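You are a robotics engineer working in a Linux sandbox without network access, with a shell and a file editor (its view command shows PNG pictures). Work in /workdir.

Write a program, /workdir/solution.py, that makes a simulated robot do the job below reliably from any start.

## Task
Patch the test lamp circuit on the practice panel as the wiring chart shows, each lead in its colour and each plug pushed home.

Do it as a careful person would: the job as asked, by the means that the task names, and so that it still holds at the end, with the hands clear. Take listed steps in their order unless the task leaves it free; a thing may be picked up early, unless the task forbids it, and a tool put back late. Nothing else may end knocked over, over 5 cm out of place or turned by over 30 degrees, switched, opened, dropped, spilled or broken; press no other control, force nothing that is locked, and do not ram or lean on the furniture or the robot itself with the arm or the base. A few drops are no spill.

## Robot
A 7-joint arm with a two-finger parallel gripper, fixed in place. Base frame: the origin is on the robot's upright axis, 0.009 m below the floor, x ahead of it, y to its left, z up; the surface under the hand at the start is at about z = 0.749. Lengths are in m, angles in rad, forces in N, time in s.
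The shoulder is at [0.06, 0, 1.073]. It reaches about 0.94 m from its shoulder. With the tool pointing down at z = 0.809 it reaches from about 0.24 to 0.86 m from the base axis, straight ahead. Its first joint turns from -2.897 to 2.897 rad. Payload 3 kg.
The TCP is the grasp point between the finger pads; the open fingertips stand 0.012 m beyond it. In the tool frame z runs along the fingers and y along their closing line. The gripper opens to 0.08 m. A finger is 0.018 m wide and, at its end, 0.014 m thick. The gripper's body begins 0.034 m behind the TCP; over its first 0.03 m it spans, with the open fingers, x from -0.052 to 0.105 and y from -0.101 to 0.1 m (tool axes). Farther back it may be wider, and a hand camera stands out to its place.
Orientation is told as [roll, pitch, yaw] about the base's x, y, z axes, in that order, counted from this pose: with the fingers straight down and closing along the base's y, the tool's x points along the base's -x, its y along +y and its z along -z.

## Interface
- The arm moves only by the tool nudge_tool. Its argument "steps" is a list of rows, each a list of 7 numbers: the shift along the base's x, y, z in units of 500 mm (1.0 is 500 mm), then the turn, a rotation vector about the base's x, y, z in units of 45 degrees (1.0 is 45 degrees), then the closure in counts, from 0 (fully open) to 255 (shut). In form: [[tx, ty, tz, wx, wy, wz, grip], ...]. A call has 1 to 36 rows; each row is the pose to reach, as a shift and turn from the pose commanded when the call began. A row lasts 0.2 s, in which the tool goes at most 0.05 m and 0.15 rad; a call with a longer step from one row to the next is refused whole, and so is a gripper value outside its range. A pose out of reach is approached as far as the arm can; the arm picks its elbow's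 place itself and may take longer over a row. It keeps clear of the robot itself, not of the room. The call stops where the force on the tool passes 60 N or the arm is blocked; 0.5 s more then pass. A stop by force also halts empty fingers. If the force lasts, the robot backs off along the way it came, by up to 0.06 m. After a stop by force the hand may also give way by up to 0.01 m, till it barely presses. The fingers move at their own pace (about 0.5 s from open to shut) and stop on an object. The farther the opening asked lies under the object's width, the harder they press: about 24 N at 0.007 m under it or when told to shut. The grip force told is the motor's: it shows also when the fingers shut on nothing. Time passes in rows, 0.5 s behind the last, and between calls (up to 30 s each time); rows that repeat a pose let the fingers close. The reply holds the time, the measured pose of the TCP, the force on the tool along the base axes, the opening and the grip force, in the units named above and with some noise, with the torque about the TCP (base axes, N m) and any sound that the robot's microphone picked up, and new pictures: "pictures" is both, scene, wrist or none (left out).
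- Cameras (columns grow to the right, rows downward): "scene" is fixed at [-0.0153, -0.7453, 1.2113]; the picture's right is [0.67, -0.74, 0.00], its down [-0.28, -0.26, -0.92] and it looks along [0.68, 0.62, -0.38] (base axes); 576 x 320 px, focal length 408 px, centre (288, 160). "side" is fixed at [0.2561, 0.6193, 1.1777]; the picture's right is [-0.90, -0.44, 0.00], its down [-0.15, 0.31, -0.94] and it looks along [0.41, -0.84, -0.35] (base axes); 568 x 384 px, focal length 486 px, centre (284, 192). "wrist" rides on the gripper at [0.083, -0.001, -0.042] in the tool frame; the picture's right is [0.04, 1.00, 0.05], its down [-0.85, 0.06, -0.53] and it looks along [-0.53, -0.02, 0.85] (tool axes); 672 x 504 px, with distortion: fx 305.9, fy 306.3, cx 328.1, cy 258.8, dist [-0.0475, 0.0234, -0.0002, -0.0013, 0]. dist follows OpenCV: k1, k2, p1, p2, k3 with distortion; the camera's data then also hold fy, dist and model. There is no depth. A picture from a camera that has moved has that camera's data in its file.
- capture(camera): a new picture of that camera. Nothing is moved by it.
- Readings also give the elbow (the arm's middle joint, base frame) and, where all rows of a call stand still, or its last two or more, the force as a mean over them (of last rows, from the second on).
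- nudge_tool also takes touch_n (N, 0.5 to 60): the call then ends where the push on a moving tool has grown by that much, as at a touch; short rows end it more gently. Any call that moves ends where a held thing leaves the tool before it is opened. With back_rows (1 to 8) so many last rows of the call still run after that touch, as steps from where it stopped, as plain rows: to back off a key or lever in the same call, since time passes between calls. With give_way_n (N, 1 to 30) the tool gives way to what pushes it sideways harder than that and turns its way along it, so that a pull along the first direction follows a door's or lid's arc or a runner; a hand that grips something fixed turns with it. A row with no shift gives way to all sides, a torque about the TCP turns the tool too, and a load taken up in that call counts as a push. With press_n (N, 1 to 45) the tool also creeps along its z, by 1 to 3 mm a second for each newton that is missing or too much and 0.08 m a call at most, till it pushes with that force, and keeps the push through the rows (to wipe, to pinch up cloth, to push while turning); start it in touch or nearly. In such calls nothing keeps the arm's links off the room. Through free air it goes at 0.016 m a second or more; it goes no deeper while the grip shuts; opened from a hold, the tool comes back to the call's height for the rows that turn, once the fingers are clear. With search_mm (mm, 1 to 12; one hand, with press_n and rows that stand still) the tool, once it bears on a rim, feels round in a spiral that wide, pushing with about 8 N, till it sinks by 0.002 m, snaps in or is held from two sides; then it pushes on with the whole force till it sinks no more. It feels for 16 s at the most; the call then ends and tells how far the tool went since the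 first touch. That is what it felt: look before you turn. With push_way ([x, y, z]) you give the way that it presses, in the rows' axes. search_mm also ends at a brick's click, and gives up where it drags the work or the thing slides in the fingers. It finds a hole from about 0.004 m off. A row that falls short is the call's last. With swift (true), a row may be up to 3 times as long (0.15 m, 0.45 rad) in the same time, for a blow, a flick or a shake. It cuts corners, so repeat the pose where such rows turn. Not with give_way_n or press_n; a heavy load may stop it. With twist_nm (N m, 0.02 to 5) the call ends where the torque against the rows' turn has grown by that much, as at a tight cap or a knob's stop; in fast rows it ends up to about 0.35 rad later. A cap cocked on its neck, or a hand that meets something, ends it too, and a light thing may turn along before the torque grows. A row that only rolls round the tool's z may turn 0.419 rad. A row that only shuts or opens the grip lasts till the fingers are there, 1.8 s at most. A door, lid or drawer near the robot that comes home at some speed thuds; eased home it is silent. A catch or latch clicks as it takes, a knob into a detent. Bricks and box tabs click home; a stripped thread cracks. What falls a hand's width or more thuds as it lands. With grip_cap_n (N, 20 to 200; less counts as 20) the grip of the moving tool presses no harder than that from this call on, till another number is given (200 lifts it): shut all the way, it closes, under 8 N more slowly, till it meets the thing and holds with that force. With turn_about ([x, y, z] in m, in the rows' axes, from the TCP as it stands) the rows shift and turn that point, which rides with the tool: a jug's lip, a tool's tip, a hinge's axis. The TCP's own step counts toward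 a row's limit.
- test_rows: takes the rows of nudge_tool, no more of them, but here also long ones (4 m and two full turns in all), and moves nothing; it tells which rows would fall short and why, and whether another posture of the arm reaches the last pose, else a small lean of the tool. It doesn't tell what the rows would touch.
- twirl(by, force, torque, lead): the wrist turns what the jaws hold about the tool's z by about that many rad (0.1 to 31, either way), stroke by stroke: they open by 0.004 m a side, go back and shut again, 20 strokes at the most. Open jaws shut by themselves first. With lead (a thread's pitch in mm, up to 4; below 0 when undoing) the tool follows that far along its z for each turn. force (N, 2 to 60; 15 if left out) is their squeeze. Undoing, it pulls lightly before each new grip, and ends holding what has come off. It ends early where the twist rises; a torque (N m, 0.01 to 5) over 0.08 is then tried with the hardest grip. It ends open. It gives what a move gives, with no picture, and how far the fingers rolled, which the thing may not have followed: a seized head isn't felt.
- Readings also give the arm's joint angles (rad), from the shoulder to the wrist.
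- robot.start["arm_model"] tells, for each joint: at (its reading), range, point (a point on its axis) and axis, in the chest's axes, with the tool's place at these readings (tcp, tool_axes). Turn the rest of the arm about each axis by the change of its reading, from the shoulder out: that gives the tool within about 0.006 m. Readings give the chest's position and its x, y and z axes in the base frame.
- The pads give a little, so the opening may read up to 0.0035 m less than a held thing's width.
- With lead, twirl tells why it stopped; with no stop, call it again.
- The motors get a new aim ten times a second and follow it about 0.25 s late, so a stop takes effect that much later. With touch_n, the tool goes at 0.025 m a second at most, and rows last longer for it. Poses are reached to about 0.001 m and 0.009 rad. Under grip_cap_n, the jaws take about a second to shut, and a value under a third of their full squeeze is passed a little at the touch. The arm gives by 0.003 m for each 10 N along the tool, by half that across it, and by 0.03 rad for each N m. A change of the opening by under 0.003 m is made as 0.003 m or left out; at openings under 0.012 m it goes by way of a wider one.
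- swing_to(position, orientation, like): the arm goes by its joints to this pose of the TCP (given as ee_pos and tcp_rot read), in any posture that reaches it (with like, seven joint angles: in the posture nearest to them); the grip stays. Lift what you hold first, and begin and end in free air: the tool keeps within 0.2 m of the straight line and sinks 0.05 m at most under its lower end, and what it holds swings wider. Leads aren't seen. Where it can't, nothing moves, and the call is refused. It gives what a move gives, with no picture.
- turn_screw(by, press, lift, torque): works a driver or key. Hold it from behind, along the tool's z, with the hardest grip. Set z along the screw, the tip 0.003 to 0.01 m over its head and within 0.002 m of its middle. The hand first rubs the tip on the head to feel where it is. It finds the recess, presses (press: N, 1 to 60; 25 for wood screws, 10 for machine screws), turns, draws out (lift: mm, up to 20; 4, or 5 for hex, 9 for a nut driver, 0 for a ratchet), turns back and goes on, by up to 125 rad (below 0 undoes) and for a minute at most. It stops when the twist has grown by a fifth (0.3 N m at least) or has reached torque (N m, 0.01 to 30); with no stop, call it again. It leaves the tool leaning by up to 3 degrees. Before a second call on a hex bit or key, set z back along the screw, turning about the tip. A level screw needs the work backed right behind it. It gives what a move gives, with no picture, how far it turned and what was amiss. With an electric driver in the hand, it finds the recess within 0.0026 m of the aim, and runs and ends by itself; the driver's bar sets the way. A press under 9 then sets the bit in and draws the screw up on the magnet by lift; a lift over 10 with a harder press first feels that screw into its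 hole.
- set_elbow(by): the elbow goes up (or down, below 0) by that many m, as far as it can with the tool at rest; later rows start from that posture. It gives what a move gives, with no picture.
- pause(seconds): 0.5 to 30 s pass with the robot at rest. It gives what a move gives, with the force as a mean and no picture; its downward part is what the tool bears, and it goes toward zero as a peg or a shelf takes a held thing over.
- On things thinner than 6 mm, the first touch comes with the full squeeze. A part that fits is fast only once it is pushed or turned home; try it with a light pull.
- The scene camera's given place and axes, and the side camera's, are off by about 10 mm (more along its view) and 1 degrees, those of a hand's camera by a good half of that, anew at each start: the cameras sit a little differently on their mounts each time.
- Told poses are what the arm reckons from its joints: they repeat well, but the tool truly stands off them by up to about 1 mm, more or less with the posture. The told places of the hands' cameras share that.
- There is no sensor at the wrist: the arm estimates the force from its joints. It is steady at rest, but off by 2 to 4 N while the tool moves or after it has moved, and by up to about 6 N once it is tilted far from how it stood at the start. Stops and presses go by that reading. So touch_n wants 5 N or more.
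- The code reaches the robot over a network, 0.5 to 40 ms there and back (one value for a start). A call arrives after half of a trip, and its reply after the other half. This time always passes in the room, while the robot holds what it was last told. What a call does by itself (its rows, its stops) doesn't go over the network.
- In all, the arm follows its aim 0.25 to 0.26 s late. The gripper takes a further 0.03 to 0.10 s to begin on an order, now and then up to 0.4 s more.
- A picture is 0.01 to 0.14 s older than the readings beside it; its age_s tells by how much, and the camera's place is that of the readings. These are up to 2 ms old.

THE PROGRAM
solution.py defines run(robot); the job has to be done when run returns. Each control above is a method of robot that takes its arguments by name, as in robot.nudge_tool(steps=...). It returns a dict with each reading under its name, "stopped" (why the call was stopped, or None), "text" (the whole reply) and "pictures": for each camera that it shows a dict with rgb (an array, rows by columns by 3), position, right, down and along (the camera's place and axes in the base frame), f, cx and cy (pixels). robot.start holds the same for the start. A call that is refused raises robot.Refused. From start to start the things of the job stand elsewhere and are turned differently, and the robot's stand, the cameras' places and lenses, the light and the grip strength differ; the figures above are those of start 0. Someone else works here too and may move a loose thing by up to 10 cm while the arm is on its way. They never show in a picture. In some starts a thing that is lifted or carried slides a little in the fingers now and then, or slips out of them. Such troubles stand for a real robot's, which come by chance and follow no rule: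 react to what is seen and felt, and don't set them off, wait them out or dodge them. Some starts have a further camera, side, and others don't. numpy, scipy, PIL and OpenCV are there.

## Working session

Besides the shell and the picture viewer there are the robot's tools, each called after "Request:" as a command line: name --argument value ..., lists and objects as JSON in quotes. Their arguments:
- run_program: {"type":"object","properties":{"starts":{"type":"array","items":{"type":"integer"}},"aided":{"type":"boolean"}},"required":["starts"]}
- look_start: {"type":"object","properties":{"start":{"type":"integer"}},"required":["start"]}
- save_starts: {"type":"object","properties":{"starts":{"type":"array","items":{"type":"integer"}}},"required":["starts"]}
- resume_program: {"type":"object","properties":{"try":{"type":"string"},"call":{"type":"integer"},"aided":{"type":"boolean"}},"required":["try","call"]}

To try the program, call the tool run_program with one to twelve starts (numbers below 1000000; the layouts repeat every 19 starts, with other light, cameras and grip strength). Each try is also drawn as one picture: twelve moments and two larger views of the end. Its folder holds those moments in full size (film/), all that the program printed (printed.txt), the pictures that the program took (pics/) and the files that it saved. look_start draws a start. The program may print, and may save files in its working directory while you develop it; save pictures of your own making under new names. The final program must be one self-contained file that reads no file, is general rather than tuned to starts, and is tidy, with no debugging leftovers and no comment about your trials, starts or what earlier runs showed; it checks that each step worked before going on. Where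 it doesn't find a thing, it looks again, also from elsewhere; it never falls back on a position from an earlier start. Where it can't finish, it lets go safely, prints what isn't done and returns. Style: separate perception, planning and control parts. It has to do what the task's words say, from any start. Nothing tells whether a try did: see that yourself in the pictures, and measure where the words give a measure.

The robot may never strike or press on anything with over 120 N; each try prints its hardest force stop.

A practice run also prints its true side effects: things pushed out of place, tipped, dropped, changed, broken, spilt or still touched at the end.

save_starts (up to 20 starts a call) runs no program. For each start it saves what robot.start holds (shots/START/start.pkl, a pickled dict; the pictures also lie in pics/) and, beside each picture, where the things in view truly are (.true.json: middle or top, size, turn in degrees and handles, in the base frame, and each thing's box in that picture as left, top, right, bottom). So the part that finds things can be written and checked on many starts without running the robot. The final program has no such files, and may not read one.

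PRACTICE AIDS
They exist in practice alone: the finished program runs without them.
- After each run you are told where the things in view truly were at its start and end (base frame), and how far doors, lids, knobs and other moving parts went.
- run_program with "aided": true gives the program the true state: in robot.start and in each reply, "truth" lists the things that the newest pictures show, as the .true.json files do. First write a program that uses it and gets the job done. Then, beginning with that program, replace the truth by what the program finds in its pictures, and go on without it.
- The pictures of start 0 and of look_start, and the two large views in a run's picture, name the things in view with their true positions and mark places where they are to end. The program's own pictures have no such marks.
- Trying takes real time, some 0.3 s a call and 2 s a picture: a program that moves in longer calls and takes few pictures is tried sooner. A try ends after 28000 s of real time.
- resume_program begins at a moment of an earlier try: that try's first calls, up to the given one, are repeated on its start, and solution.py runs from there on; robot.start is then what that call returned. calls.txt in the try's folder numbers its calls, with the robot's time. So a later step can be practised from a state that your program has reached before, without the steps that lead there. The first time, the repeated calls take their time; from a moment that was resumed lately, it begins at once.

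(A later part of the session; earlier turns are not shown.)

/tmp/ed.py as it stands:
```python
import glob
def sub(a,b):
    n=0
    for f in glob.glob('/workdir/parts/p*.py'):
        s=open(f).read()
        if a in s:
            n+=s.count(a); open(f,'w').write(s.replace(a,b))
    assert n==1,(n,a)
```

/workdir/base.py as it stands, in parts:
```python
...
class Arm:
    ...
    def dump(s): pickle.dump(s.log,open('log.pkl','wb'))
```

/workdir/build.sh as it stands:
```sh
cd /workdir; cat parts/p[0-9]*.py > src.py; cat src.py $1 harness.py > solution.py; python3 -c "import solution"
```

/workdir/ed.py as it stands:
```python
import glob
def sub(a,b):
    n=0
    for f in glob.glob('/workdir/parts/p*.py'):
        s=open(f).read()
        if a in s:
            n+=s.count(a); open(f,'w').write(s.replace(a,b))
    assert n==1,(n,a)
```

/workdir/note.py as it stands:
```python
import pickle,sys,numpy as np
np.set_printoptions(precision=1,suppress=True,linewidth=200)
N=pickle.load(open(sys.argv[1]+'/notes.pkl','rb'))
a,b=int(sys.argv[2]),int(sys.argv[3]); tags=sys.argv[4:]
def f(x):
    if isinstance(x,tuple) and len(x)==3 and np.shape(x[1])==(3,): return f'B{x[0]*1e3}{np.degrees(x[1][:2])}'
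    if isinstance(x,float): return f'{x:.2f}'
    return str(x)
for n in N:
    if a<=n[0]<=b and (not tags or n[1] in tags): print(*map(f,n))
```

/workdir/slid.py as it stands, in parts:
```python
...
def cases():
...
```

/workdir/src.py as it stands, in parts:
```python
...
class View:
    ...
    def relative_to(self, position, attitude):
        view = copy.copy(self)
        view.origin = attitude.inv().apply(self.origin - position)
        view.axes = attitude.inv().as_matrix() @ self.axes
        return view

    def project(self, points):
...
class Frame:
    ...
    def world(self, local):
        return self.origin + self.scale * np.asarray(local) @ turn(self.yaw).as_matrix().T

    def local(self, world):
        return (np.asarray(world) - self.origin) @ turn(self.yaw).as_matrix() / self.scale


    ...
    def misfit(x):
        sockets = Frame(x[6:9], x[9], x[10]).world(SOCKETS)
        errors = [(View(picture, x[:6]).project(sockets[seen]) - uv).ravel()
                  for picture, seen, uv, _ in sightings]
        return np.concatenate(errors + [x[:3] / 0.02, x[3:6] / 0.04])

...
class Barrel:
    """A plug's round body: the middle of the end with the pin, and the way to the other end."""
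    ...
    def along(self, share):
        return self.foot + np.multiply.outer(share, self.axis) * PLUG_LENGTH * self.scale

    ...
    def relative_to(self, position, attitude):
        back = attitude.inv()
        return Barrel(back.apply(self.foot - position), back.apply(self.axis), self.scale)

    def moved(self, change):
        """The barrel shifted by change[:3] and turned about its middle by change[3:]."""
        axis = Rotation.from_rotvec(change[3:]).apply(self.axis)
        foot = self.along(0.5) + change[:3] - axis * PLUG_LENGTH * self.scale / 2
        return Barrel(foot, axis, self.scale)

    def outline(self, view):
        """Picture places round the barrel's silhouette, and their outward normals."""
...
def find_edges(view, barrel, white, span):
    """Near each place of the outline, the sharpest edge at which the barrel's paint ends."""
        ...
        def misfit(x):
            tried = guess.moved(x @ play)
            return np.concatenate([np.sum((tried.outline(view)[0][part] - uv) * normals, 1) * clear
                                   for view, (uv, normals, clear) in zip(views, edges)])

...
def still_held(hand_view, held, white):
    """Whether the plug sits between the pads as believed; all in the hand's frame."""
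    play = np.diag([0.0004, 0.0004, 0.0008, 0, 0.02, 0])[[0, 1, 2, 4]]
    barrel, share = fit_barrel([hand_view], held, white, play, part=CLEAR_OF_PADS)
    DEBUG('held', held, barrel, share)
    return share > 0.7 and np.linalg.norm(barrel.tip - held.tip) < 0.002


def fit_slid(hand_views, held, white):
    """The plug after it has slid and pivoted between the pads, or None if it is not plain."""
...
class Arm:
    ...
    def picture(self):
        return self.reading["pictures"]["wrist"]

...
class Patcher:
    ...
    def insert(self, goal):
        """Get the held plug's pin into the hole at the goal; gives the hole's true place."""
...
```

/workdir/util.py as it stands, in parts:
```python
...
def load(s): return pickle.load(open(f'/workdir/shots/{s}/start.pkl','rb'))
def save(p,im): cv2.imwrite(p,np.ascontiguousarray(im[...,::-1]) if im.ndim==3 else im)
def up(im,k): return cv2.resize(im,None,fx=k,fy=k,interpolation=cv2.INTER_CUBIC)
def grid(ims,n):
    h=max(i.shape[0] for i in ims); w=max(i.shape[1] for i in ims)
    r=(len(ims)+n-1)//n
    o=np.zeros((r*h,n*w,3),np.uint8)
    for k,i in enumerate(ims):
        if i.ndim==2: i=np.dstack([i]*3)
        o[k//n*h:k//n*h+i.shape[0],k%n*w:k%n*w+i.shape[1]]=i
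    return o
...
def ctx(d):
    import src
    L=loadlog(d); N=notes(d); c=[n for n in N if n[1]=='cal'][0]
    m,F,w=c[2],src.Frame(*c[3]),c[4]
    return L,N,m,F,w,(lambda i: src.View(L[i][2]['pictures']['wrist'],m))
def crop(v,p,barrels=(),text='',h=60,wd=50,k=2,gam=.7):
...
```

View /workdir/v/a.png

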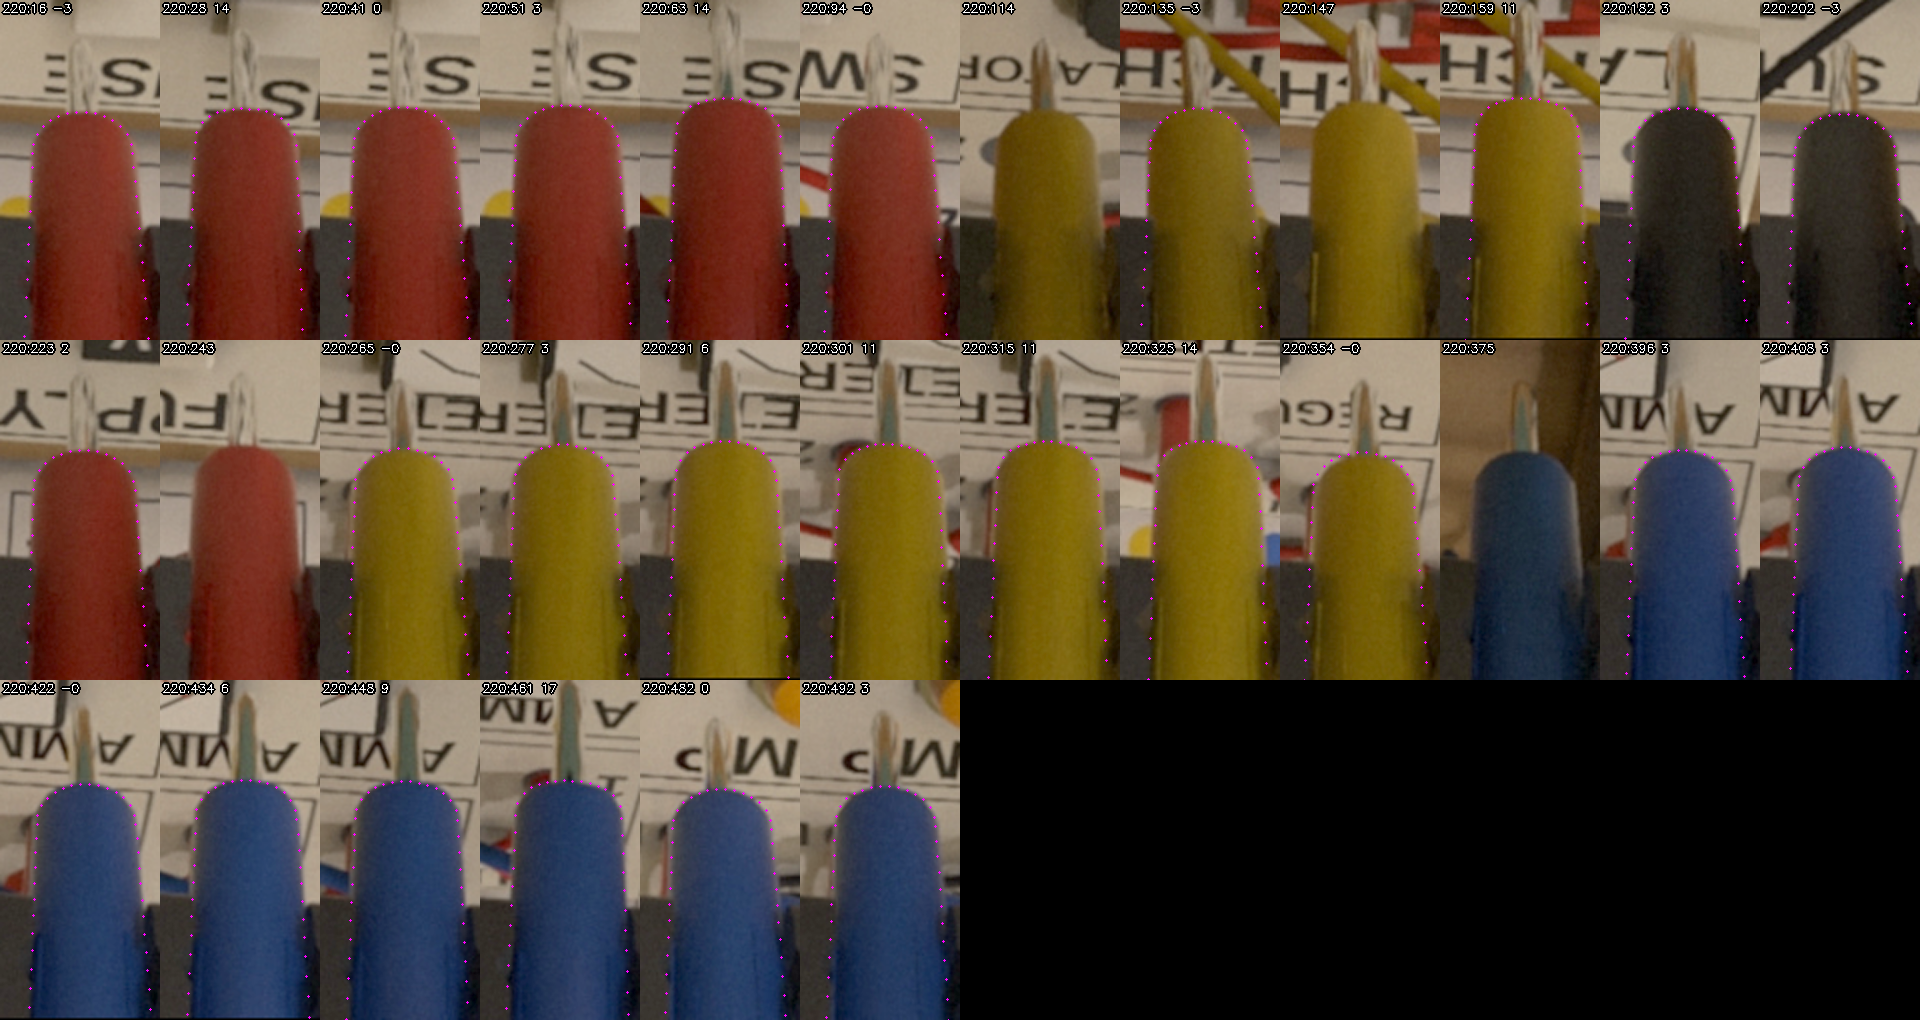

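```bash
cd /workdir; cat > t25.py <<'E'
from util import *
from src import *
import sys,glob
np.set_printoptions(precision=1,suppress=True,linewidth=220)
for d in sorted(glob.glob('runs/013_*')+glob.glob('runs/015_*')):
    L,N,m,F,w,V=ctx(d)
    def HV(i):
        r=L[i][2]; return V(i).relative_to(np.array(r['ee_pos']),Rotation.from_euler('xyz',r['tcp_rot']))
    first=False; R=[]; O=[]
    for n in N:
        if n[1]=='PLUG': first=True
        if n[1]=='held' and first:
            first=False; v=HV(n[0]); h=Barrel(*n[2])
            uv,nr,ok=find_edges(v,h,w,.002); off=np.sum((uv-h.outline(v)[0])*nr,1); off[~ok]=np.nan
            R.append([np.nanmedian(off[k]) for k in (np.r_[4:10],np.r_[13:17],np.r_[32:38],np.r_[53:56,0])]+[100*n[4]]); O.append(L[n[0]][2]['gripper_width'])
    print(d[5:],f'{F.scale:.3f} f{v.focal[0]:.0f} open{np.median(O)*1e3:.1f}',m[:3]*1e3,'foot,R,top,L,share',np.nanmedian(R,0),np.nanstd(R,0))
E
python3 t25.py 2>/dev/null
```

```text
013_start112 0.927 f296 open10.1 [ -3.   -0.1 -12.7] foot,R,top,L,share [ 0.5 -0.5 -0.5 -1.  96.7] [0.6 0.7 0.7 1.  5.6]
013_start113 0.970 f291 open11.6 [ 4.4  0.6 16. ] foot,R,top,L,share [ 0.  -0.5  0.8 -1.2 96.7] [0.8 0.7 0.7 0.7 4.5]
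013_start114 0.981 f314 open11.6 [ 1.3  0.8 -0.6] foot,R,top,L,share [ 0.5 -1.5 -0.7 -0.5 93.3] [0.7 1.  0.8 0.9 7.1]
013_start115 0.943 f293 open11.0 [-3.4  4.9  2.3] foot,R,top,L,share [ 0.5 -1.  -0.5  0.  96.7] [0.4 0.9 0.6 0.9 5.2]
013_start116 0.975 f280 open11.6 [-0.7 -0.4 -2.5] foot,R,top,L,share [ 0.7 -1.   0.   0.  96.7] [0.7 1.  1.  1.  6.1]
013_start117 0.957 f320 open11.3 [ 3.4 -0.9 -4.3] foot,R,top,L,share [ 0.  -0.8  0.5 -0.  93.3] [0.5 1.1 0.7 0.8 6.1]
013_start118 0.985 f322 open11.5 [-2.2 -1.6 -3.5] foot,R,top,L,share [ 0.  -0.5  0.  -1.  93.3] [0.8 0.8 0.8 1.  5.4]
013_start119 0.929 f330 open11.0 [ 2.5  1.3 -5.4] foot,R,top,L,share [ 1.  -0.3 -1.5 -1.  90. ] [0.7 0.8 1.  0.8 6.7]
013_start120 0.943 f307 open11.4 [-0.3 -1.6  6.2] foot,R,top,L,share [ 1.  -0.  -0.5 -1.  90. ] [0.6 0.9 1.  1.1 5.6]
013_start121 0.985 f320 open11.8 [-3.9 -2.2  5. ] foot,R,top,L,share [ 0.5 -0.   0.  -1.5 93.3] [0.8 0.7 1.1 0.9 4.2]
013_start21 0.975 f349 open11.7 [ 0.8 -1.9  3.3] foot,R,top,L,share [ 0.7 -2.   1.   0.5 76.7] [2.1 0.6 0.  0.8 7.5]
013_start27 0.952 f279 open11.2 [ -0.8   2.5 -13. ] foot,R,top,L,share [ 0.2 -1.   0.2 -0.5 93.3] [0.5 0.8 0.6 0.8 3.7]
015_start212 0.956 f357 open11.2 [ 0.3 -3.3 -1.1] foot,R,top,L,share [ 0.5 -0.2 -0.5 -1.3 93.3] [0.7 0.8 1.1 0.9 5.3]
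015_start213 0.985 f285 open11.4 [3.3 3.1 2.9] foot,R,top,L,share [ 1.  -0.5 -1.  -1.  90. ] [0.9 0.9 1.  0.7 5.8]
015_start214 0.929 f303 open11.1 [ 3.7 -2.2 -4.3] foot,R,top,L,share [ 0.2 -1.  -1.  -0.7 96.7] [0.8 0.6 1.  0.5 5.2]
015_start215 0.946 f354 open10.9 [ 1.3 -3.3  5.5] foot,R,top,L,share [ 0.5 -0.5  nan -0.2 65. ] [0.7 1.1 nan 0.8 5.8]
015_start216 0.988 f289 open11.6 [ 2.6 -1.5 -1.9] foot,R,top,L,share [ 0.5 -1.2 -0.2  0.  96.7] [0.7 0.5 1.  0.5 5.2]
015_start217 0.953 f264 open11.4 [-2.5  1.3  4.2] foot,R,top,L,share [ 0.  -0.5  0.  -0.8 93.3] [0.7 0.8 1.  0.8 6.2]
015_start218 0.969 f320 open11.0 [ 7.2 -3.1  4.1] foot,R,top,L,share [  0.5  -0.3   0.   -1.  100. ] [1.  0.4 1.3 0.6 9.3]
015_start219 0.945 f294 open11.0 [ 1.7 -6.3 -1.1] foot,R,top,L,share [  0.5  -0.2  -0.5  -1.3 100. ] [0.7 0.6 0.9 0.8 4.2]
015_start220 1.000 f370 open12.0 [-7.6 -2.6 11.2] foot,R,top,L,share [ 0.7 -1.3  nan  0.  60. ] [1.2 1.2 nan 1.3 4.9]
015_start221 0.982 f267 open11.5 [2.8 4.7 3.1] foot,R,top,L,share [ 0.  -1.7  0.  -1.  93.3] [0.7 0.7 0.9 1.  6.1]
015_start222 0.953 f333 open11.3 [1.  3.  0.3] foot,R,top,L,share [ 0.3 -2.2  0.   1.  93.3] [1.1 0.6 1.3 0.6 5.8]
015_start223 0.946 f307 open10.8 [ 1.2 -8.3 -0.1] foot,R,top,L,share [ 0.  -0.5  nan -0.5 70. ] [0.9 0.4 nan 0.6 4.5]
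```

```bash
cd /workdir; cat slid.py t22.py t23.py; python3 note.py runs/013_start21 12 36; python3 note.py runs/015_start223 10 60 | cut -c1-150;  python3 note.py runs/015_start215 160 190 | cut -c1-150
```

```text
from util import *
from src import *
def cases():
    for s in range(20,25):
        L,N,m,F,w,V=ctx(f'runs/011_start{s}')
        for n in N:
            if n[1]=='slid':
                r=L[n[0]][2]; att=Rotation.from_euler('xyz',r['tcp_rot']); pos=np.array(r['ee_pos'])
                true=Barrel(*n[4]); true.foot[1]=true.axis[1]=0
                nominal=Barrel(-UP*(PLUG_LENGTH*F.scale-GRIP_BELOW_TOP),UP,F.scale)
                yield dict(s=s,i=n[0],k=n[2],colour=n[3],view=V(n[0]).relative_to(pos,att),att=att,pos=pos,true=true,guess=nominal,white=w,opening=n[5],angle=np.degrees(np.arctan2(true.axis[0],true.axis[2])))
if __name__=='__main__':
    ims=[]
    for c in cases():
        if c['s'] in(21,) :
            im=crop(c['view'],c['guess'].along(.1),[c['true']],f"{c['i']} {c['angle']:.0f} {c['opening']}",h=95,wd=35,k=2); cc=c['view'].project(c['guess'].along(.1)).astype(int); u=(c['view'].project(c['true'].tip)-cc+[35,95]+.5)*2; cv2.circle(im,tuple(u.astype(int).tolist()),2,(255,0,0),1); ims.append(im)
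    save('v/b.png',grid(ims[0::3]+ims[1::3]+ims[2::3],12))
from slid import *
import src,time
src.DEBUG=lambda *a:None
np.set_printoptions(precision=1,suppress=True,linewidth=200)
C=list(cases()); E=[]
for i in range(0,len(C),3):
    c=C[i]; t=time.time(); out=[]
    for ks in ((0,1),(0,2),(0,1,2)):
        b=fit_slid([C[i+k]['view'] for k in ks],c['guess'],c['white'])
        out.append([np.degrees(b.pitch)-c['angle'],*((b.tip-c['true'].tip)*1e3)[[0,2]]] if b else [99,99,99])
    E.append(out); st=still_held(c['view'],c['guess'],c['white'])
    if abs(np.array(out))[:,1:].max()>2.5 or st: print(c['s'],c['i'],c['colour'],round(c['angle']),(c['true'].tip-c['guess'].tip)*1e3,st,*np.array(out))
E=abs(np.array(E)); print(time.time()-t); print(np.percentile(E,50,0),np.percentile(E,90,0))
from slid import *
ims=[]
for c in cases():
    if (c['s'],c['i']) in ((20,33),(22,115),(22,179),(23,16),(24,68),(24,153),(21,99)):
        b=fit_slid([c['view']],c['guess'],c['white']) or c['guess']; p=c['true'].along(.25)
        im=crop(c['view'],p,[c['true'],b],f"{c['s']} {c['i']} {c['angle']:.0f}",h=75,wd=30,k=4); cc=c['view'].project(p).astype(int)
        for x,col in((c['true'],(0,255,0)),(b,(255,0,255))): cv2.circle(im,tuple(((c['view'].project(x.tip)-cc+[30,75]+.5)*4).astype(int).tolist()),3,col,1)
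        ims.append(im)
save('v/b.png',grid(ims,7))
12 locate B[ 578.  -266.   774.1][0.8 0.6] red
15 at grip [ 0.1 -0.2 -0.5] [-0.4 -0.2  1.6]
18 carried [-0.  -1.7  1. ]
18 hole [-0.1  0.1  0. ]
18 held B[ -0.1   0.  -26.2][-0.  0.] B[ -0.5   0.4 -26.7][0.5 0. ] 0.63
20 slid B[ -0.1   0.  -26.2][-0.  0.] B[ -1.2   0.3 -25.3][-5.8  0. ]
22 enter [ 0.9 -0.4 11.6] [-2.2 -0.6  5.5]
24 push 24 [-4.3  1.4 20.4] [ 0.8 -0.3  7. ] False True
25 push 33 [ 0.9  0.1 27.7] [ 0.4 -0.3  5.9] False True
26 push 42 [-2.3  1.2 39.4] [-0.1 -0.3  5.1] False True
33 push 22 [ 1.3  0.6 10. ] [-0.5  0.7  0. ] True True
34 push 33 [ 2.   1.6 30.1] [-0.   0.4 -0.4] True True
35 top -0.17 True
36 PLUG red 10
12 locate B[ 482.3 -324.6  774.6][0.5 0.2] red
14 at grip [ 0.   0.1 -0.3] [-0.5  0.3 -1.8]
17 carried [-0.8  1.3 -2.4]
17 hole [ 0.1 -0.   0. ]
17 held B[  0.1   0.  -25.4][-0.1  0. ] B[  0.1   0.1 -26. ][-0.3  0. ] 0.70
19 slid B[  0.1   0.  -25.4][-0.1  0. ] B[  4.2   0.2 -29.2][-3.  0.]
21 enter [ 0.4  0.4 11.2] [-2.2  2.5  5. ]
23 push 24 [ 1.   2.6 21.6] [ 2.7 -0.4 10.8] False True
24 push 33 [ 1.6  1.4 30.3] [ 3.2 -0.4 10.2] False True
25 push 42 [ 1.9  0.5 42.2] [ 2.9 -0.3 10.2] False True
27 hole [-0.  -0.2  0. ]
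27 held B[  4.2   0.2 -29.2][-3.  0.] B[  4.    0.1 -28.8][-2.4  0. ] 0.83
29 enter [ 0.5 -0.2 10.3] [-2.7  2.1  2. ]
31 push 24 [-2.7  3.  22.9] [ 1.1 -0.5 10. ] False True
32 push 33 [-0.9  1.5 31.7] [ 1.1 -0.5 10. ] False True
33 push 42 [-0.6  1.5 41.3] [ 1.  -0.5 10. ] False True
37 carried [-0.6 -0.1 -0.7]
37 hole [-0.  -0.1  0. ]
37 held B[  4.2   0.2 -29.2][-3.  0.] B[  3.7   0.1 -28.6][-1.9  0. ] 0.90
41 enter [1.  0.3 9.9] [-0.7  1.8  1.6]
43 push 24 [-0.6  2.7 22.9] [ 2.  -0.   9.8] False True
44 push 33 [ 1.1  1.2 31.9] [ 2.3 -0.   9.7] False True
45 push 42 [ 2.2  1.  40.8] [ 2.7 -0.1  9.4] False True
47 hole [-0.1 -0.1  0. ]
47 held B[  4.2   0.2 -29.2][-3.  0.] B[  3.7   0.3 -30.3][-2.3  0. ] 0.70
49 slid B[  4.2   0.2 -29.2][-3.  0.] B[ -2.5   0.2 -26.6][11.3  0. ]
51 enter [ 1.5 -0.9 11.9] [1.2 1.7 4.5]
53 push 24 [ 4.   0.6 15.8] [ 1.8 -0.5  2.8] False True
54 push 33 [-0.2  2.5  0.5] [ 1.3 -0.3 -2. ] True False
57 gap red -0.74
57 PLUG red 10
60 locate B[ 472.9 -361.2  774.3][-5.6  0.4] red
161 locate B[554.1 181.1 780.9][-6.9 -6.4] red
164 at grip [-0.3  0.1  0. ] [-1.6  0.7 -0.3]
167 carried [-1.2 -0.1 -1.1]
167 hole [-1.  -0.1  0. ]
167 held B[  0.4   0.  -25.8][-0.4  0. ] B[  0.4   0.3 -26.2][-0.4  0. ] 0.67
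169 slid B[  0.4   0.  -25.8][-0.4  0. ] B[  3.9   0.6 -28.8][-0.4  0. ]
172 enter [ 0.2 -0.5 12.9] [-5.8  0.8  6.7]
173 felt [-0.2  2.9 10.8] [-2.9  0.   6.9]
175 push 24 [-0.5 -1.8 22.8] [3.3 2.7 9.6] False True
176 push 33 [ 3.1 -0.5 29.9] [3.6 2.5 9.3] False True
177 push 42 [ 7.3 -0.3 36.9] [5.9 2.3 8.1] False True
185 push 22 [-3.1 -1.  -0.3] [-2.7  0.5 -8.1] False True
186 top -8.08 False
187 PLUG yellow 3
190 locate B[552.9 144.6 780. ][ 0.2 -0.1] yellow
```

```bash
cd /workdir; cat > t26.py <<'E'
from util import *
from src import *
import sys,glob
np.set_printoptions(precision=2,suppress=True,linewidth=200)
H=[]
for d in sorted(glob.glob('runs/013_*')+glob.glob('runs/015_*')):
    L,N,m,F,w,V=ctx(d)
    def HV(i):
        r=L[i][2]; return V(i).relative_to(np.array(r['ee_pos']),Rotation.from_euler('xyz',r['tcp_rot']))
    first=False
    for n in N:
        if n[1]=='PLUG': first=True; col=n[2]
        if n[1]=='held' and first:
            first=False; H.append(dict(d=d[5:],i=n[0],view=HV(n[0]),held=n[2],white=w,colour=col))
pickle.dump(H,open('v/holds.pkl','wb'))
R=[]
for c in H:
    v,h=c['view'],Barrel(*c['held'])
    uv,nr,ok=find_edges(v,h,c['white'],.002); off=np.sum((uv-h.outline(v)[0])*nr,1); off[~ok]=np.nan
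    R.append(off/v.focal[0]*95)
R=np.array(R)
for col in ('red','yellow','blue','black'):
    k=[c['colour']==col for c in H]; r=np.clip(R[k],-.7,.7); print(col); print(np.nanmean(r,0).reshape(4,14))
E
python3 t26.py; python3 - <<'E'
import sys; sys.path.insert(0,'/workdir')
from util import *
from src import *
H=pickle.load(open('/workdir/v/holds.pkl','rb')); ims=[]
for c in H[4::26]:
    h=Barrel(*c['held']); ims.append(crop(c['view'],h.along(.3),[h],c['d'][9:],h=105,wd=40,k=2))
L,N,m,F,w,V=ctx('/workdir/runs/015_start220')
for n in [n for n in N if n[1]=='locate'][:12]:
    b=Barrel(*n[2]); ims.append(crop(V(n[0]),b.along(.6),[b],'',h=50,wd=40,k=2))
save('/workdir/v/a.png',grid(ims,12))
E
```

```text
red
[[-0.22 -0.14  0.08  0.12  0.16  0.18  0.18  0.18  0.17  0.12 -0.02 -0.08 -0.22 -0.38]
 [-0.36 -0.3  -0.32 -0.24 -0.31 -0.41 -0.43 -0.47 -0.35 -0.28 -0.39 -0.47 -0.5  -0.52]
 [-0.41 -0.08 -0.13 -0.09 -0.08 -0.06 -0.05 -0.04 -0.04 -0.05 -0.06 -0.05  0.02 -0.03]
 [-0.14  0.    0.03  0.03 -0.03  0.14  0.28  0.11 -0.05 -0.09 -0.13 -0.21 -0.16 -0.17]]
yellow
[[-0.17 -0.1  -0.    0.07  0.13  0.1   0.08  0.08  0.14  0.1  -0.02 -0.08 -0.16 -0.16]
 [-0.18 -0.17 -0.18 -0.13 -0.14 -0.27 -0.32 -0.37 -0.37 -0.38 -0.42 -0.42 -0.39 -0.37]
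 [-0.22  0.03 -0.11 -0.1  -0.07 -0.06 -0.04 -0.06 -0.06 -0.07 -0.07 -0.04  0.14 -0.13]
 [-0.24 -0.12 -0.13 -0.15 -0.2  -0.24 -0.12 -0.15 -0.13 -0.15 -0.21 -0.22 -0.22 -0.22]]
blue
[[-0.1  -0.08 -0.06  0.08  0.13  0.18  0.22  0.21  0.19  0.15  0.07 -0.02 -0.1  -0.15]
 [-0.21 -0.23 -0.2  -0.2  -0.32 -0.39 -0.4  -0.45 -0.42 -0.29 -0.39 -0.45 -0.44 -0.45]
 [-0.31  0.08 -0.08 -0.11 -0.06 -0.06 -0.07 -0.14 -0.1  -0.11 -0.14  0.01  0.19 -0.06]
 [-0.23 -0.07 -0.03 -0.05 -0.04 -0.17 -0.1  -0.14 -0.15 -0.07  0.01 -0.02 -0.06 -0.08]]
black
[[-0.06 -0.09 -0.    0.04  0.1   0.1   0.09  0.08  0.07  0.12  0.05 -0.08 -0.1  -0.18]
 [-0.22 -0.3  -0.26 -0.24 -0.32 -0.35 -0.38 -0.    0.15 -0.7  -0.47 -0.7  -0.7  -0.55]
 [-0.47 -0.13 -0.07  0.02  0.03  0.05  0.09  0.09  0.06  0.05  0.01 -0.02 -0.19 -0.58]
 [-0.59 -0.63 -0.7  -0.61 -0.63 -0.51 -0.42 -0.55 -0.14 -0.11  0.02  0.01 -0.01 -0.04]]
```

View /workdir/v/a.png

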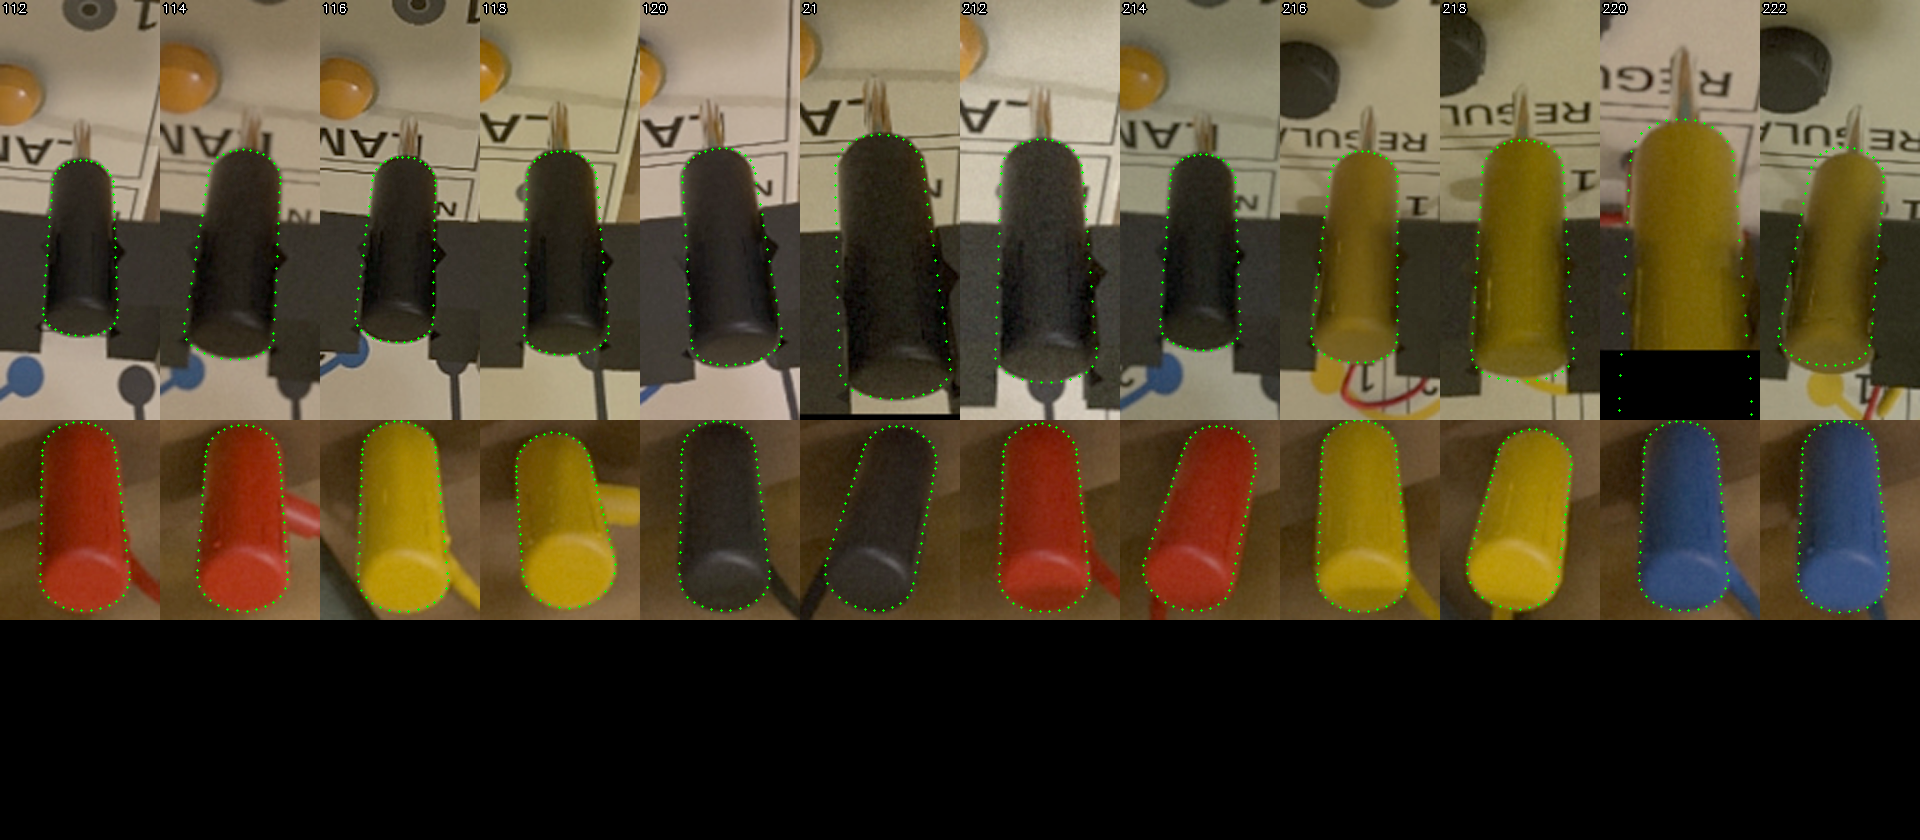

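```bash
cd /workdir; python3 - <<'E'
from util import *
from src import *
ims=[]
P={25:(-.051,-.194,-.034),27:(-.012,.122,.011),28:(-.04,.122,.009),29:(-.107,-.362,-.022),31:(-.085,-.161,-.032),32:(-.041,-.332,-.033),33:(-.064,-.189,-.033),34:(-.09,-.14,-.031)}
for s,p in P.items():
    L,N,m,F,w,V=ctx(f'runs/012_start{s}')
    ims.append(crop(V(len(L)-3),F.world(p),[],str(s),h=40,wd=40,k=3))
a=grid(ims,8)
L,N,m,F,w,V=ctx('runs/015_start215'); ims=[]
for i in range(12,44):
    r=L[i][2]
    if i<24: print(i,L[i][3][:2],F.local(r['ee_pos']).round(3),r['gripper_width'],r['stopped'],r['clock'])
    if r['pictures'] and i in(23,24,26,40,42): ims.append(cv2.resize((255*(V(i).rgb/255)**.7).astype(np.uint8),None,fx=.7,fy=.7,interpolation=cv2.INTER_AREA))
print(L[21][2]['text'])
save('v/a.png',grid([a,grid(ims[:4],4)],1))
E
```

```text
12 ['locate', 'transfer'] [-0.087 -0.207  0.092] 0.08 None 28.7
13 ['look', 'locate'] [-0.087 -0.207  0.049] 0.08 None 30.1
14 ['look', 'locate'] [-0.087 -0.207  0.049] 0.08 None 32.8
15 ['settle', 'pick'] [-0.088 -0.207  0.028] 0.023 None 35.3
16 ['settle', 'pick'] [-0.087 -0.207  0.028] 0.023 None 36.6
17 ['settle', 'pick'] [-0.089 -0.208  0.029] 0.023 None 38.0
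18 ['pick', 'transfer'] [-0.088 -0.208  0.004] 0.023 None 39.3
19 ['pick', 'transfer'] [-0.088 -0.208  0.004] 0.011 None 41.0
20 ['pick', 'transfer'] [-0.088 -0.208  0.031] 0.011 None 42.4
21 ['carry', 'transfer'] [-0.072 -0.187  0.091] 0.0 stopped in row 4: the held thing left the tool; the commanded pose is now the measured one 43.5
22 ['grip', 'let_go'] [-0.072 -0.187  0.091] 0.023 None 44.4
23 ['rise', 'let_go'] [-0.072 -0.187  0.092] 0.023 None 45.7
clock: 43.5
ee_pos: [0.5431, -0.2666, 0.8876]
tcp_rot: [-0.004, -0.007, -0.065]
contact_force: [-1.8, -2.2, -2.0]
torque: [0.15, -0.25, 0.08]
gripper_width: 0.0
grip_force: 29.6
joint angles: [-0.035, 0.318, -0.466, 2.217, 0.234, 0.646, -0.602]
elbow: [0.2271, -0.043, 1.3501]
joints allow a turn about the tool's z of: [3.142, -3.316]
chest position: [-0.0002, -0.0001, 1.073]
chest axes: [[1.0, -0.0002, 0.0], [0.0002, 1.0, 0.0], [0.0, 0.0, 1.0]]
stopped in row 4: the held thing left the tool; the commanded pose is now the measured one
```

View /workdir/v/a.png

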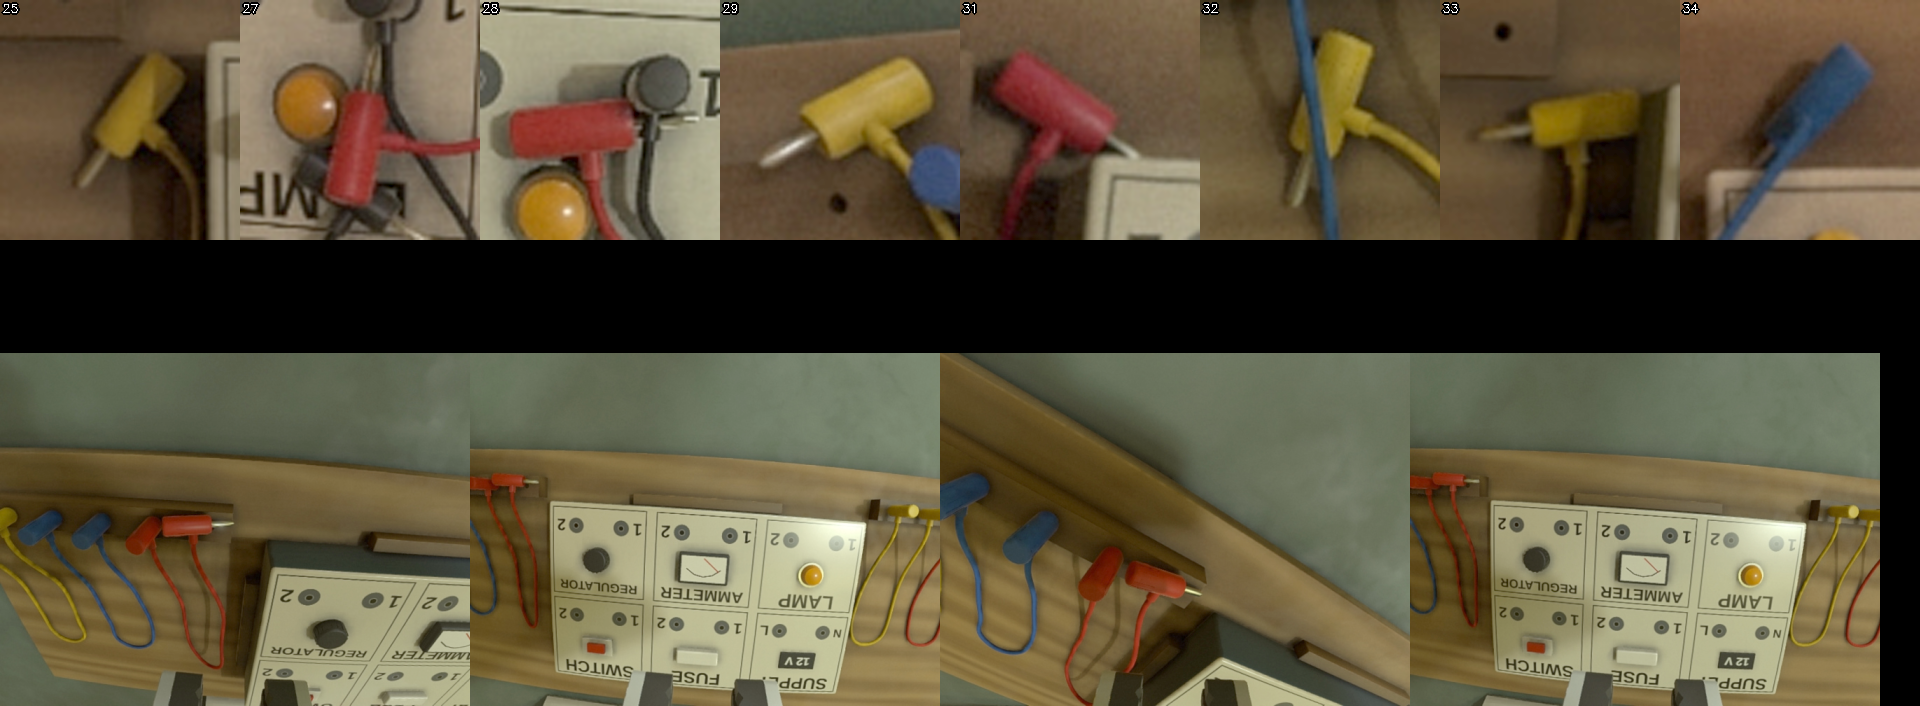

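```bash
cd /workdir; cat > t27.py <<'E'
from util import *
from src import *
BOX=[(-.135,.145,-.44,.44,-.038),(-.072,.125,-.163,.163,0),(-.097,-.079,.188,.428,-.023),(-.097,-.079,-.428,-.188,-.023),
(-.085,-.072,-.085,.085,-.026),(-.035,.085,.163,.176,-.026),(-.035,.085,-.176,-.163,-.026),
(-.03,-.008,.099,.121,.015),(-.03,-.008,-.121,-.099,.015),(-.033,-.003,-.023,.023,.008),(.067,.083,-.124,-.096,.01),(.068,.082,-.019,.019,.01)]
def draw(v,F,k=1.4):
    im=up((255*(v.rgb/255)**.65).astype(np.uint8),k)
    for x0,x1,y0,y1,z in BOX:
        c=np.array([[x0,y0,z],[x1,y0,z],[x1,y1,z],[x0,y1,z],[x0,y0,z]])
        for a,b in zip(c,c[1:]):
            for u in v.project(F.world(np.linspace(a,b,int(np.linalg.norm(a-b)/.004)+2))):
                if abs(u).max()<900: cv2.circle(im,tuple(((u+.5)*k-.5).round().astype(int).tolist()),1,(0,255,255),-1)
    return im[:600]
L,N,m,F,w,V=ctx('runs/015_start215')
I=[i for i in range(1,30) if L[i][2]['pictures']]; print(I)
save('v/a.png',grid([draw(V(i),F) for i in (2,4,9,23)],2))
E
python3 t27.py
```

```text
[1, 2, 3, 4, 5, 6, 7, 8, 9, 10, 11, 13, 14, 21, 23, 24, 26, 27, 28, 29]
```

View /workdir/v/a.png

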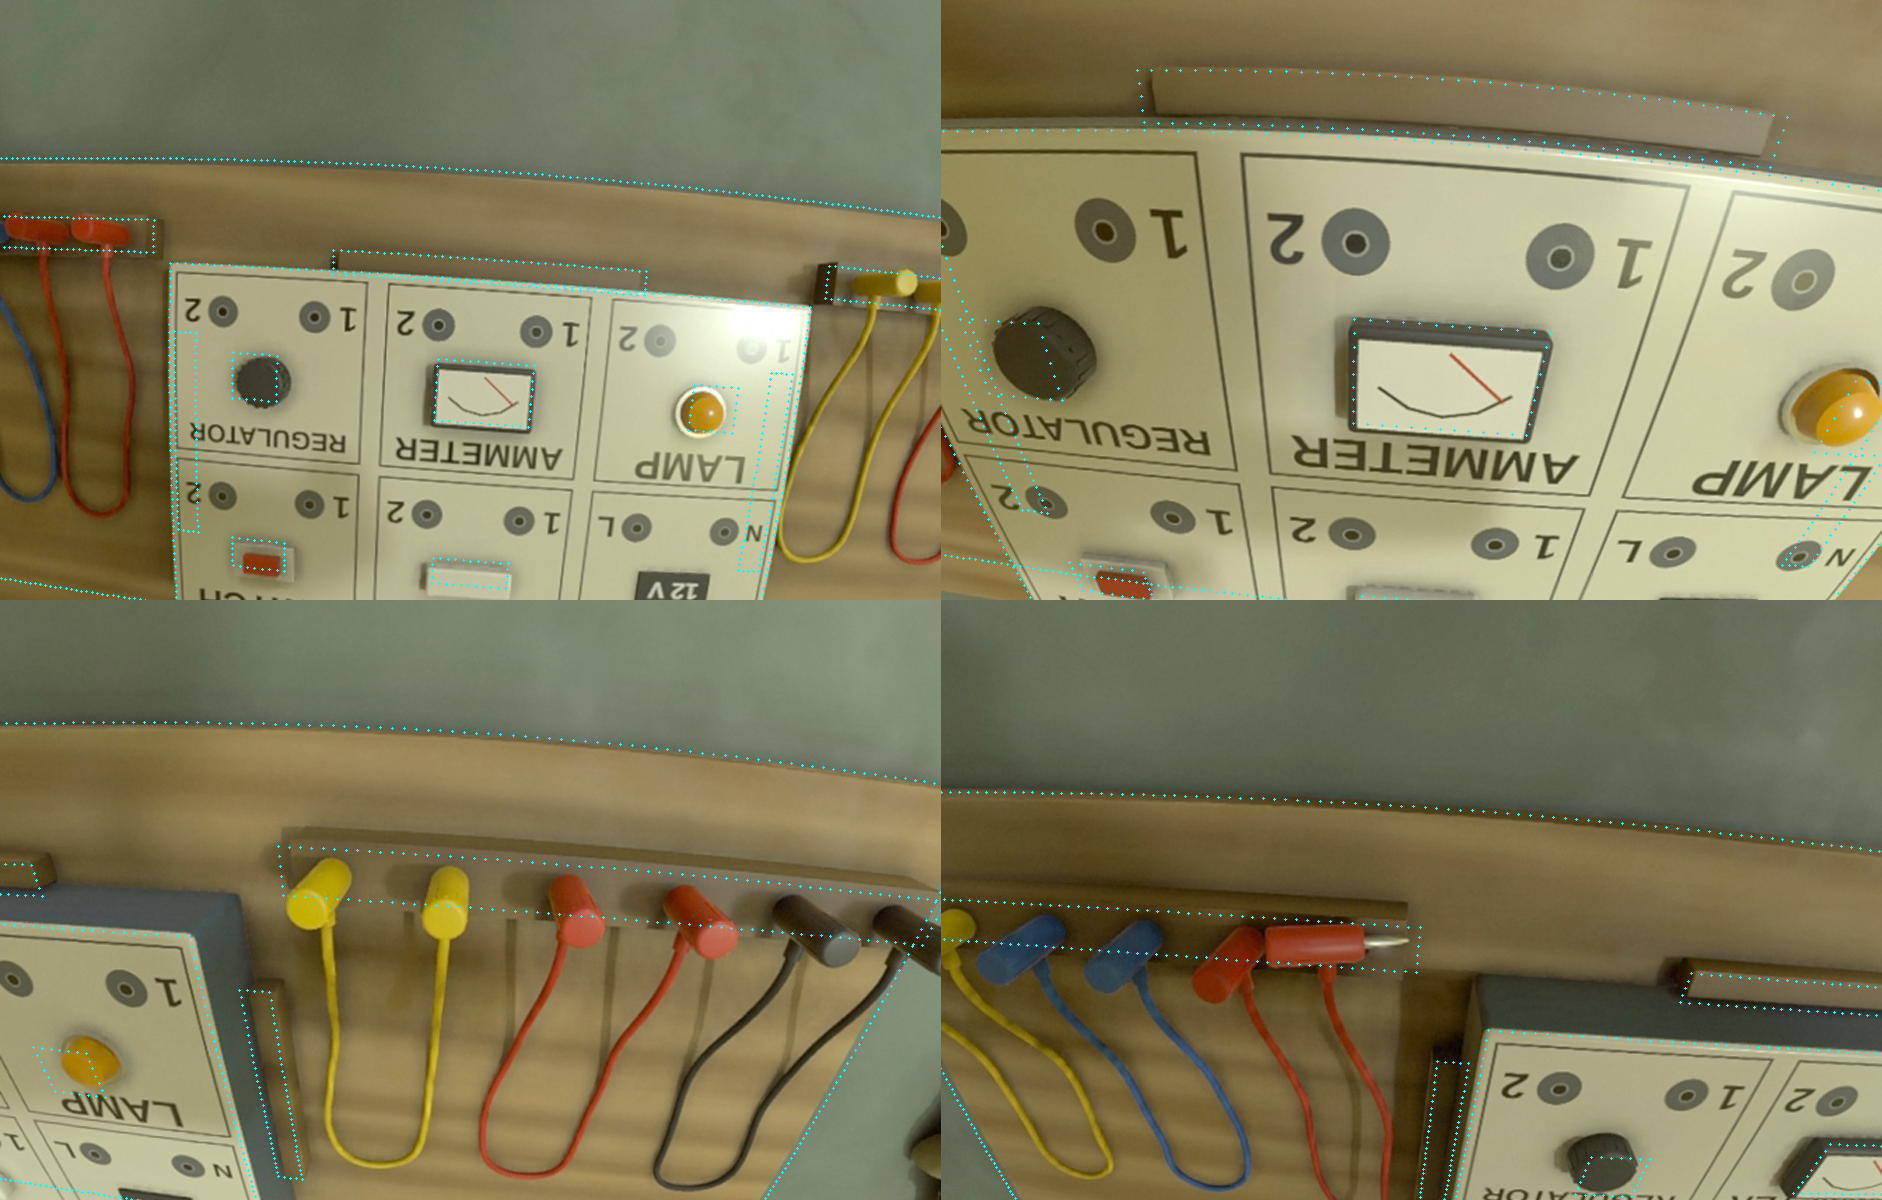

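```bash
cd /workdir; cat > /tmp/e2.py <<'E'
from ed import sub
sub("PLUG_RADIUS = 0.0064","PLUG_RADIUS = 0.0062")
sub("FOOT_FILLET = 0.0025","FOOT_FILLET = 0.0017")
sub("TOP_FILLET = 0.0012","TOP_FILLET = 0.001")
sub('''    """Near each place of the outline, the sharpest edge at which the barrel's paint ends."""
''','''    """Near each place of the outline, the sharpest edge at which the barrel's paint ends.

    Gives the edges, their normals, which of them are clear, and which lie within the picture.
    """
''')
sub("normals, shown & score.any(1)","normals, shown & score.any(1), shown")
sub("Gives the barrel and the share of its outline that lies on an edge.","Gives the barrel and the share of its pictured outline that lies on an edge.")
sub("for view, (uv, normals, clear) in","for view, (uv, normals, clear, _) in")
sub('''    on_edge = np.concatenate([clear for *_, clear in edges]) & (abs(misfit(amounts)) < 1.5)
    return guess.moved(amounts @ play), on_edge.mean()
''','''    *_, clear, shown = map(np.concatenate, zip(*edges))
    on_edge = clear & (abs(misfit(amounts)) < 1.5)
    return guess.moved(amounts @ play), on_edge.sum() / max(shown.sum(), 0.6 * len(shown))
''')
E
PYTHONPATH=. python3 /tmp/e2.py; sh build.sh; cat > t22.py <<'E'
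from slid import *
import src,time,sys
src.DEBUG=lambda *a:None
np.set_printoptions(precision=1,suppress=True,linewidth=200)
C=list(cases()); E=[]
def cut(v,g):
    v=copy.copy(v); v.rgb=v.rgb[:int(v.project(g.along(.75))[1])]; return v
for i in range(0,len(C),3):
    c=C[i]; t=time.time(); out=[]
    vs=[C[i+k]['view'] for k in range(3)]
    for views in (vs,[cut(v,c['guess']) for v in vs]):
        b=fit_slid(views,c['guess'],c['white'])
        if b:
            ray=b.tip-vs[0].origin; e=b.tip-c['true'].tip; e2=e-ray*e[2]/ray[2]
        out.append([np.degrees(b.pitch)-c['angle'],*(e*1e3)[[0,2]],e2[0]*1e3] if b else [99]*4)
    E.append(out); st=still_held(c['view'],c['guess'],c['white']),still_held(views[0],c['guess'],c['white'])
    if abs(np.array(out))[:,1:].max()>3 or any(st): print(c['s'],c['i'],c['colour'],round(c['angle']),(c['true'].tip-c['guess'].tip)*1e3,*st,*np.array(out))
E=np.array(E); print(len(E),time.time()-t); print(np.median(E,0).ravel(),np.percentile(abs(E),50,0).ravel(),np.percentile(abs(E),90,0).ravel())
E
cat > t28.py <<'E'
from util import *
from src import *
import src
np.set_printoptions(precision=2,suppress=True,linewidth=200)
R=[]; src.DEBUG=lambda t,h,b,s:R.append((s,np.linalg.norm(b.tip-h.tip)*1e3))
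for c in pickle.load(open('v/holds.pkl','rb')):
    if not still_held(c['view'],Barrel(*c['held']),c['white']): print(c['d'],c['i'],c['colour'],np.array(R[-1]))
print(np.percentile(R,[0,1,5,50,95,99,100],0).T)
E
python3 t28.py & python3 t22.py; wait
```

```text
013_start21 44 red [1.   2.06]
[[0.77 0.8  0.87 0.97 1.   1.   1.  ]
 [0.05 0.1  0.19 0.5  0.92 1.11 2.06]]
20 33 yellow -17 [10.  0. -1.] False True [ 3.1  2.  -2.4 -0.6] [ 3.1 -1.2  0.5 -0.6]
20 65 red -2 [-0.7  0.   0.9] True True [ 4.5 -2.1 -0.9 -3. ] [-1.3  1.3 -2.1 -0.8]
20 196 yellow 15 [-9.7  0.   2. ] True True [-0.7  0.2  0.   0.3] [-0.7 -0.1  0.3  0.2]
21 51 red -8 [ 8.4  0.  -3.2] True True [ 2.3 -0.2 -0.1 -0.3] [-0.6 -0.5  1.2  0.8]
21 66 red 4 [-4.9  0.   1. ] False True [-1.1  0.1  0.3  0.4] [-1.1  1.7 -1.1  0.6]
21 97 black -6 [7.3 0.  0.2] False False [17.1 -6.6  0.9 -5.7] [-0.1 -0.7  1.3  0.7]
21 185 yellow -8 [ 4.8  0.  -3.7] False True [-0.6  0.2  0.2  0.4] [-0.6 -1.6  1.8  0.3]
22 96 black -17 [13.6  0.  -1.2] False False [ 3.1  0.8 -1.4 -0.9] [ 3.1 -3.   1.6 -1. ]
22 115 red -15 [ 9.7  0.  -0.6] False True [ 0.5  0.8 -0.5  0.2] [ 0.5  2.1 -1.6  0.2]
23 16 yellow -17 [11.6  0.  -0.4] False False [ 0.1 -0.8  0.2 -0.6] [ 3.   2.4 -3.6 -1.7]
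23 52 red 1 [-0.8  0.  -1.9] True True [ 1.8 -0.2  0.1 -0.1] [ 1.8  0.2 -0.2 -0.1]
23 118 red -12 [ 9.6  0.  -2.5] False True [ 1.   1.7 -1.2  0.3] [ 1.   3.2 -2.4  0.4]
24 68 red -13 [ 8.3  0.  -1.9] False True [ 1.6  0.9 -0.5  0.2] [ 1.6  1.2 -0.8  0.3]
24 100 black -24 [18.8  0.  -0.1] False False [-4.7 -3.1  3.9  2.3] [-4.7 -0.3  1.8  2.2]
60 6.4664623737335205
[-0.5  0.6 -0.3  0.3 -0.6  0.4 -0.2  0.4] [1.6 0.7 0.4 0.5 1.6 1.2 1.1 0.6] [3.6 1.9 1.4 1.2 3.2 2.1 2.1 1. ]
```

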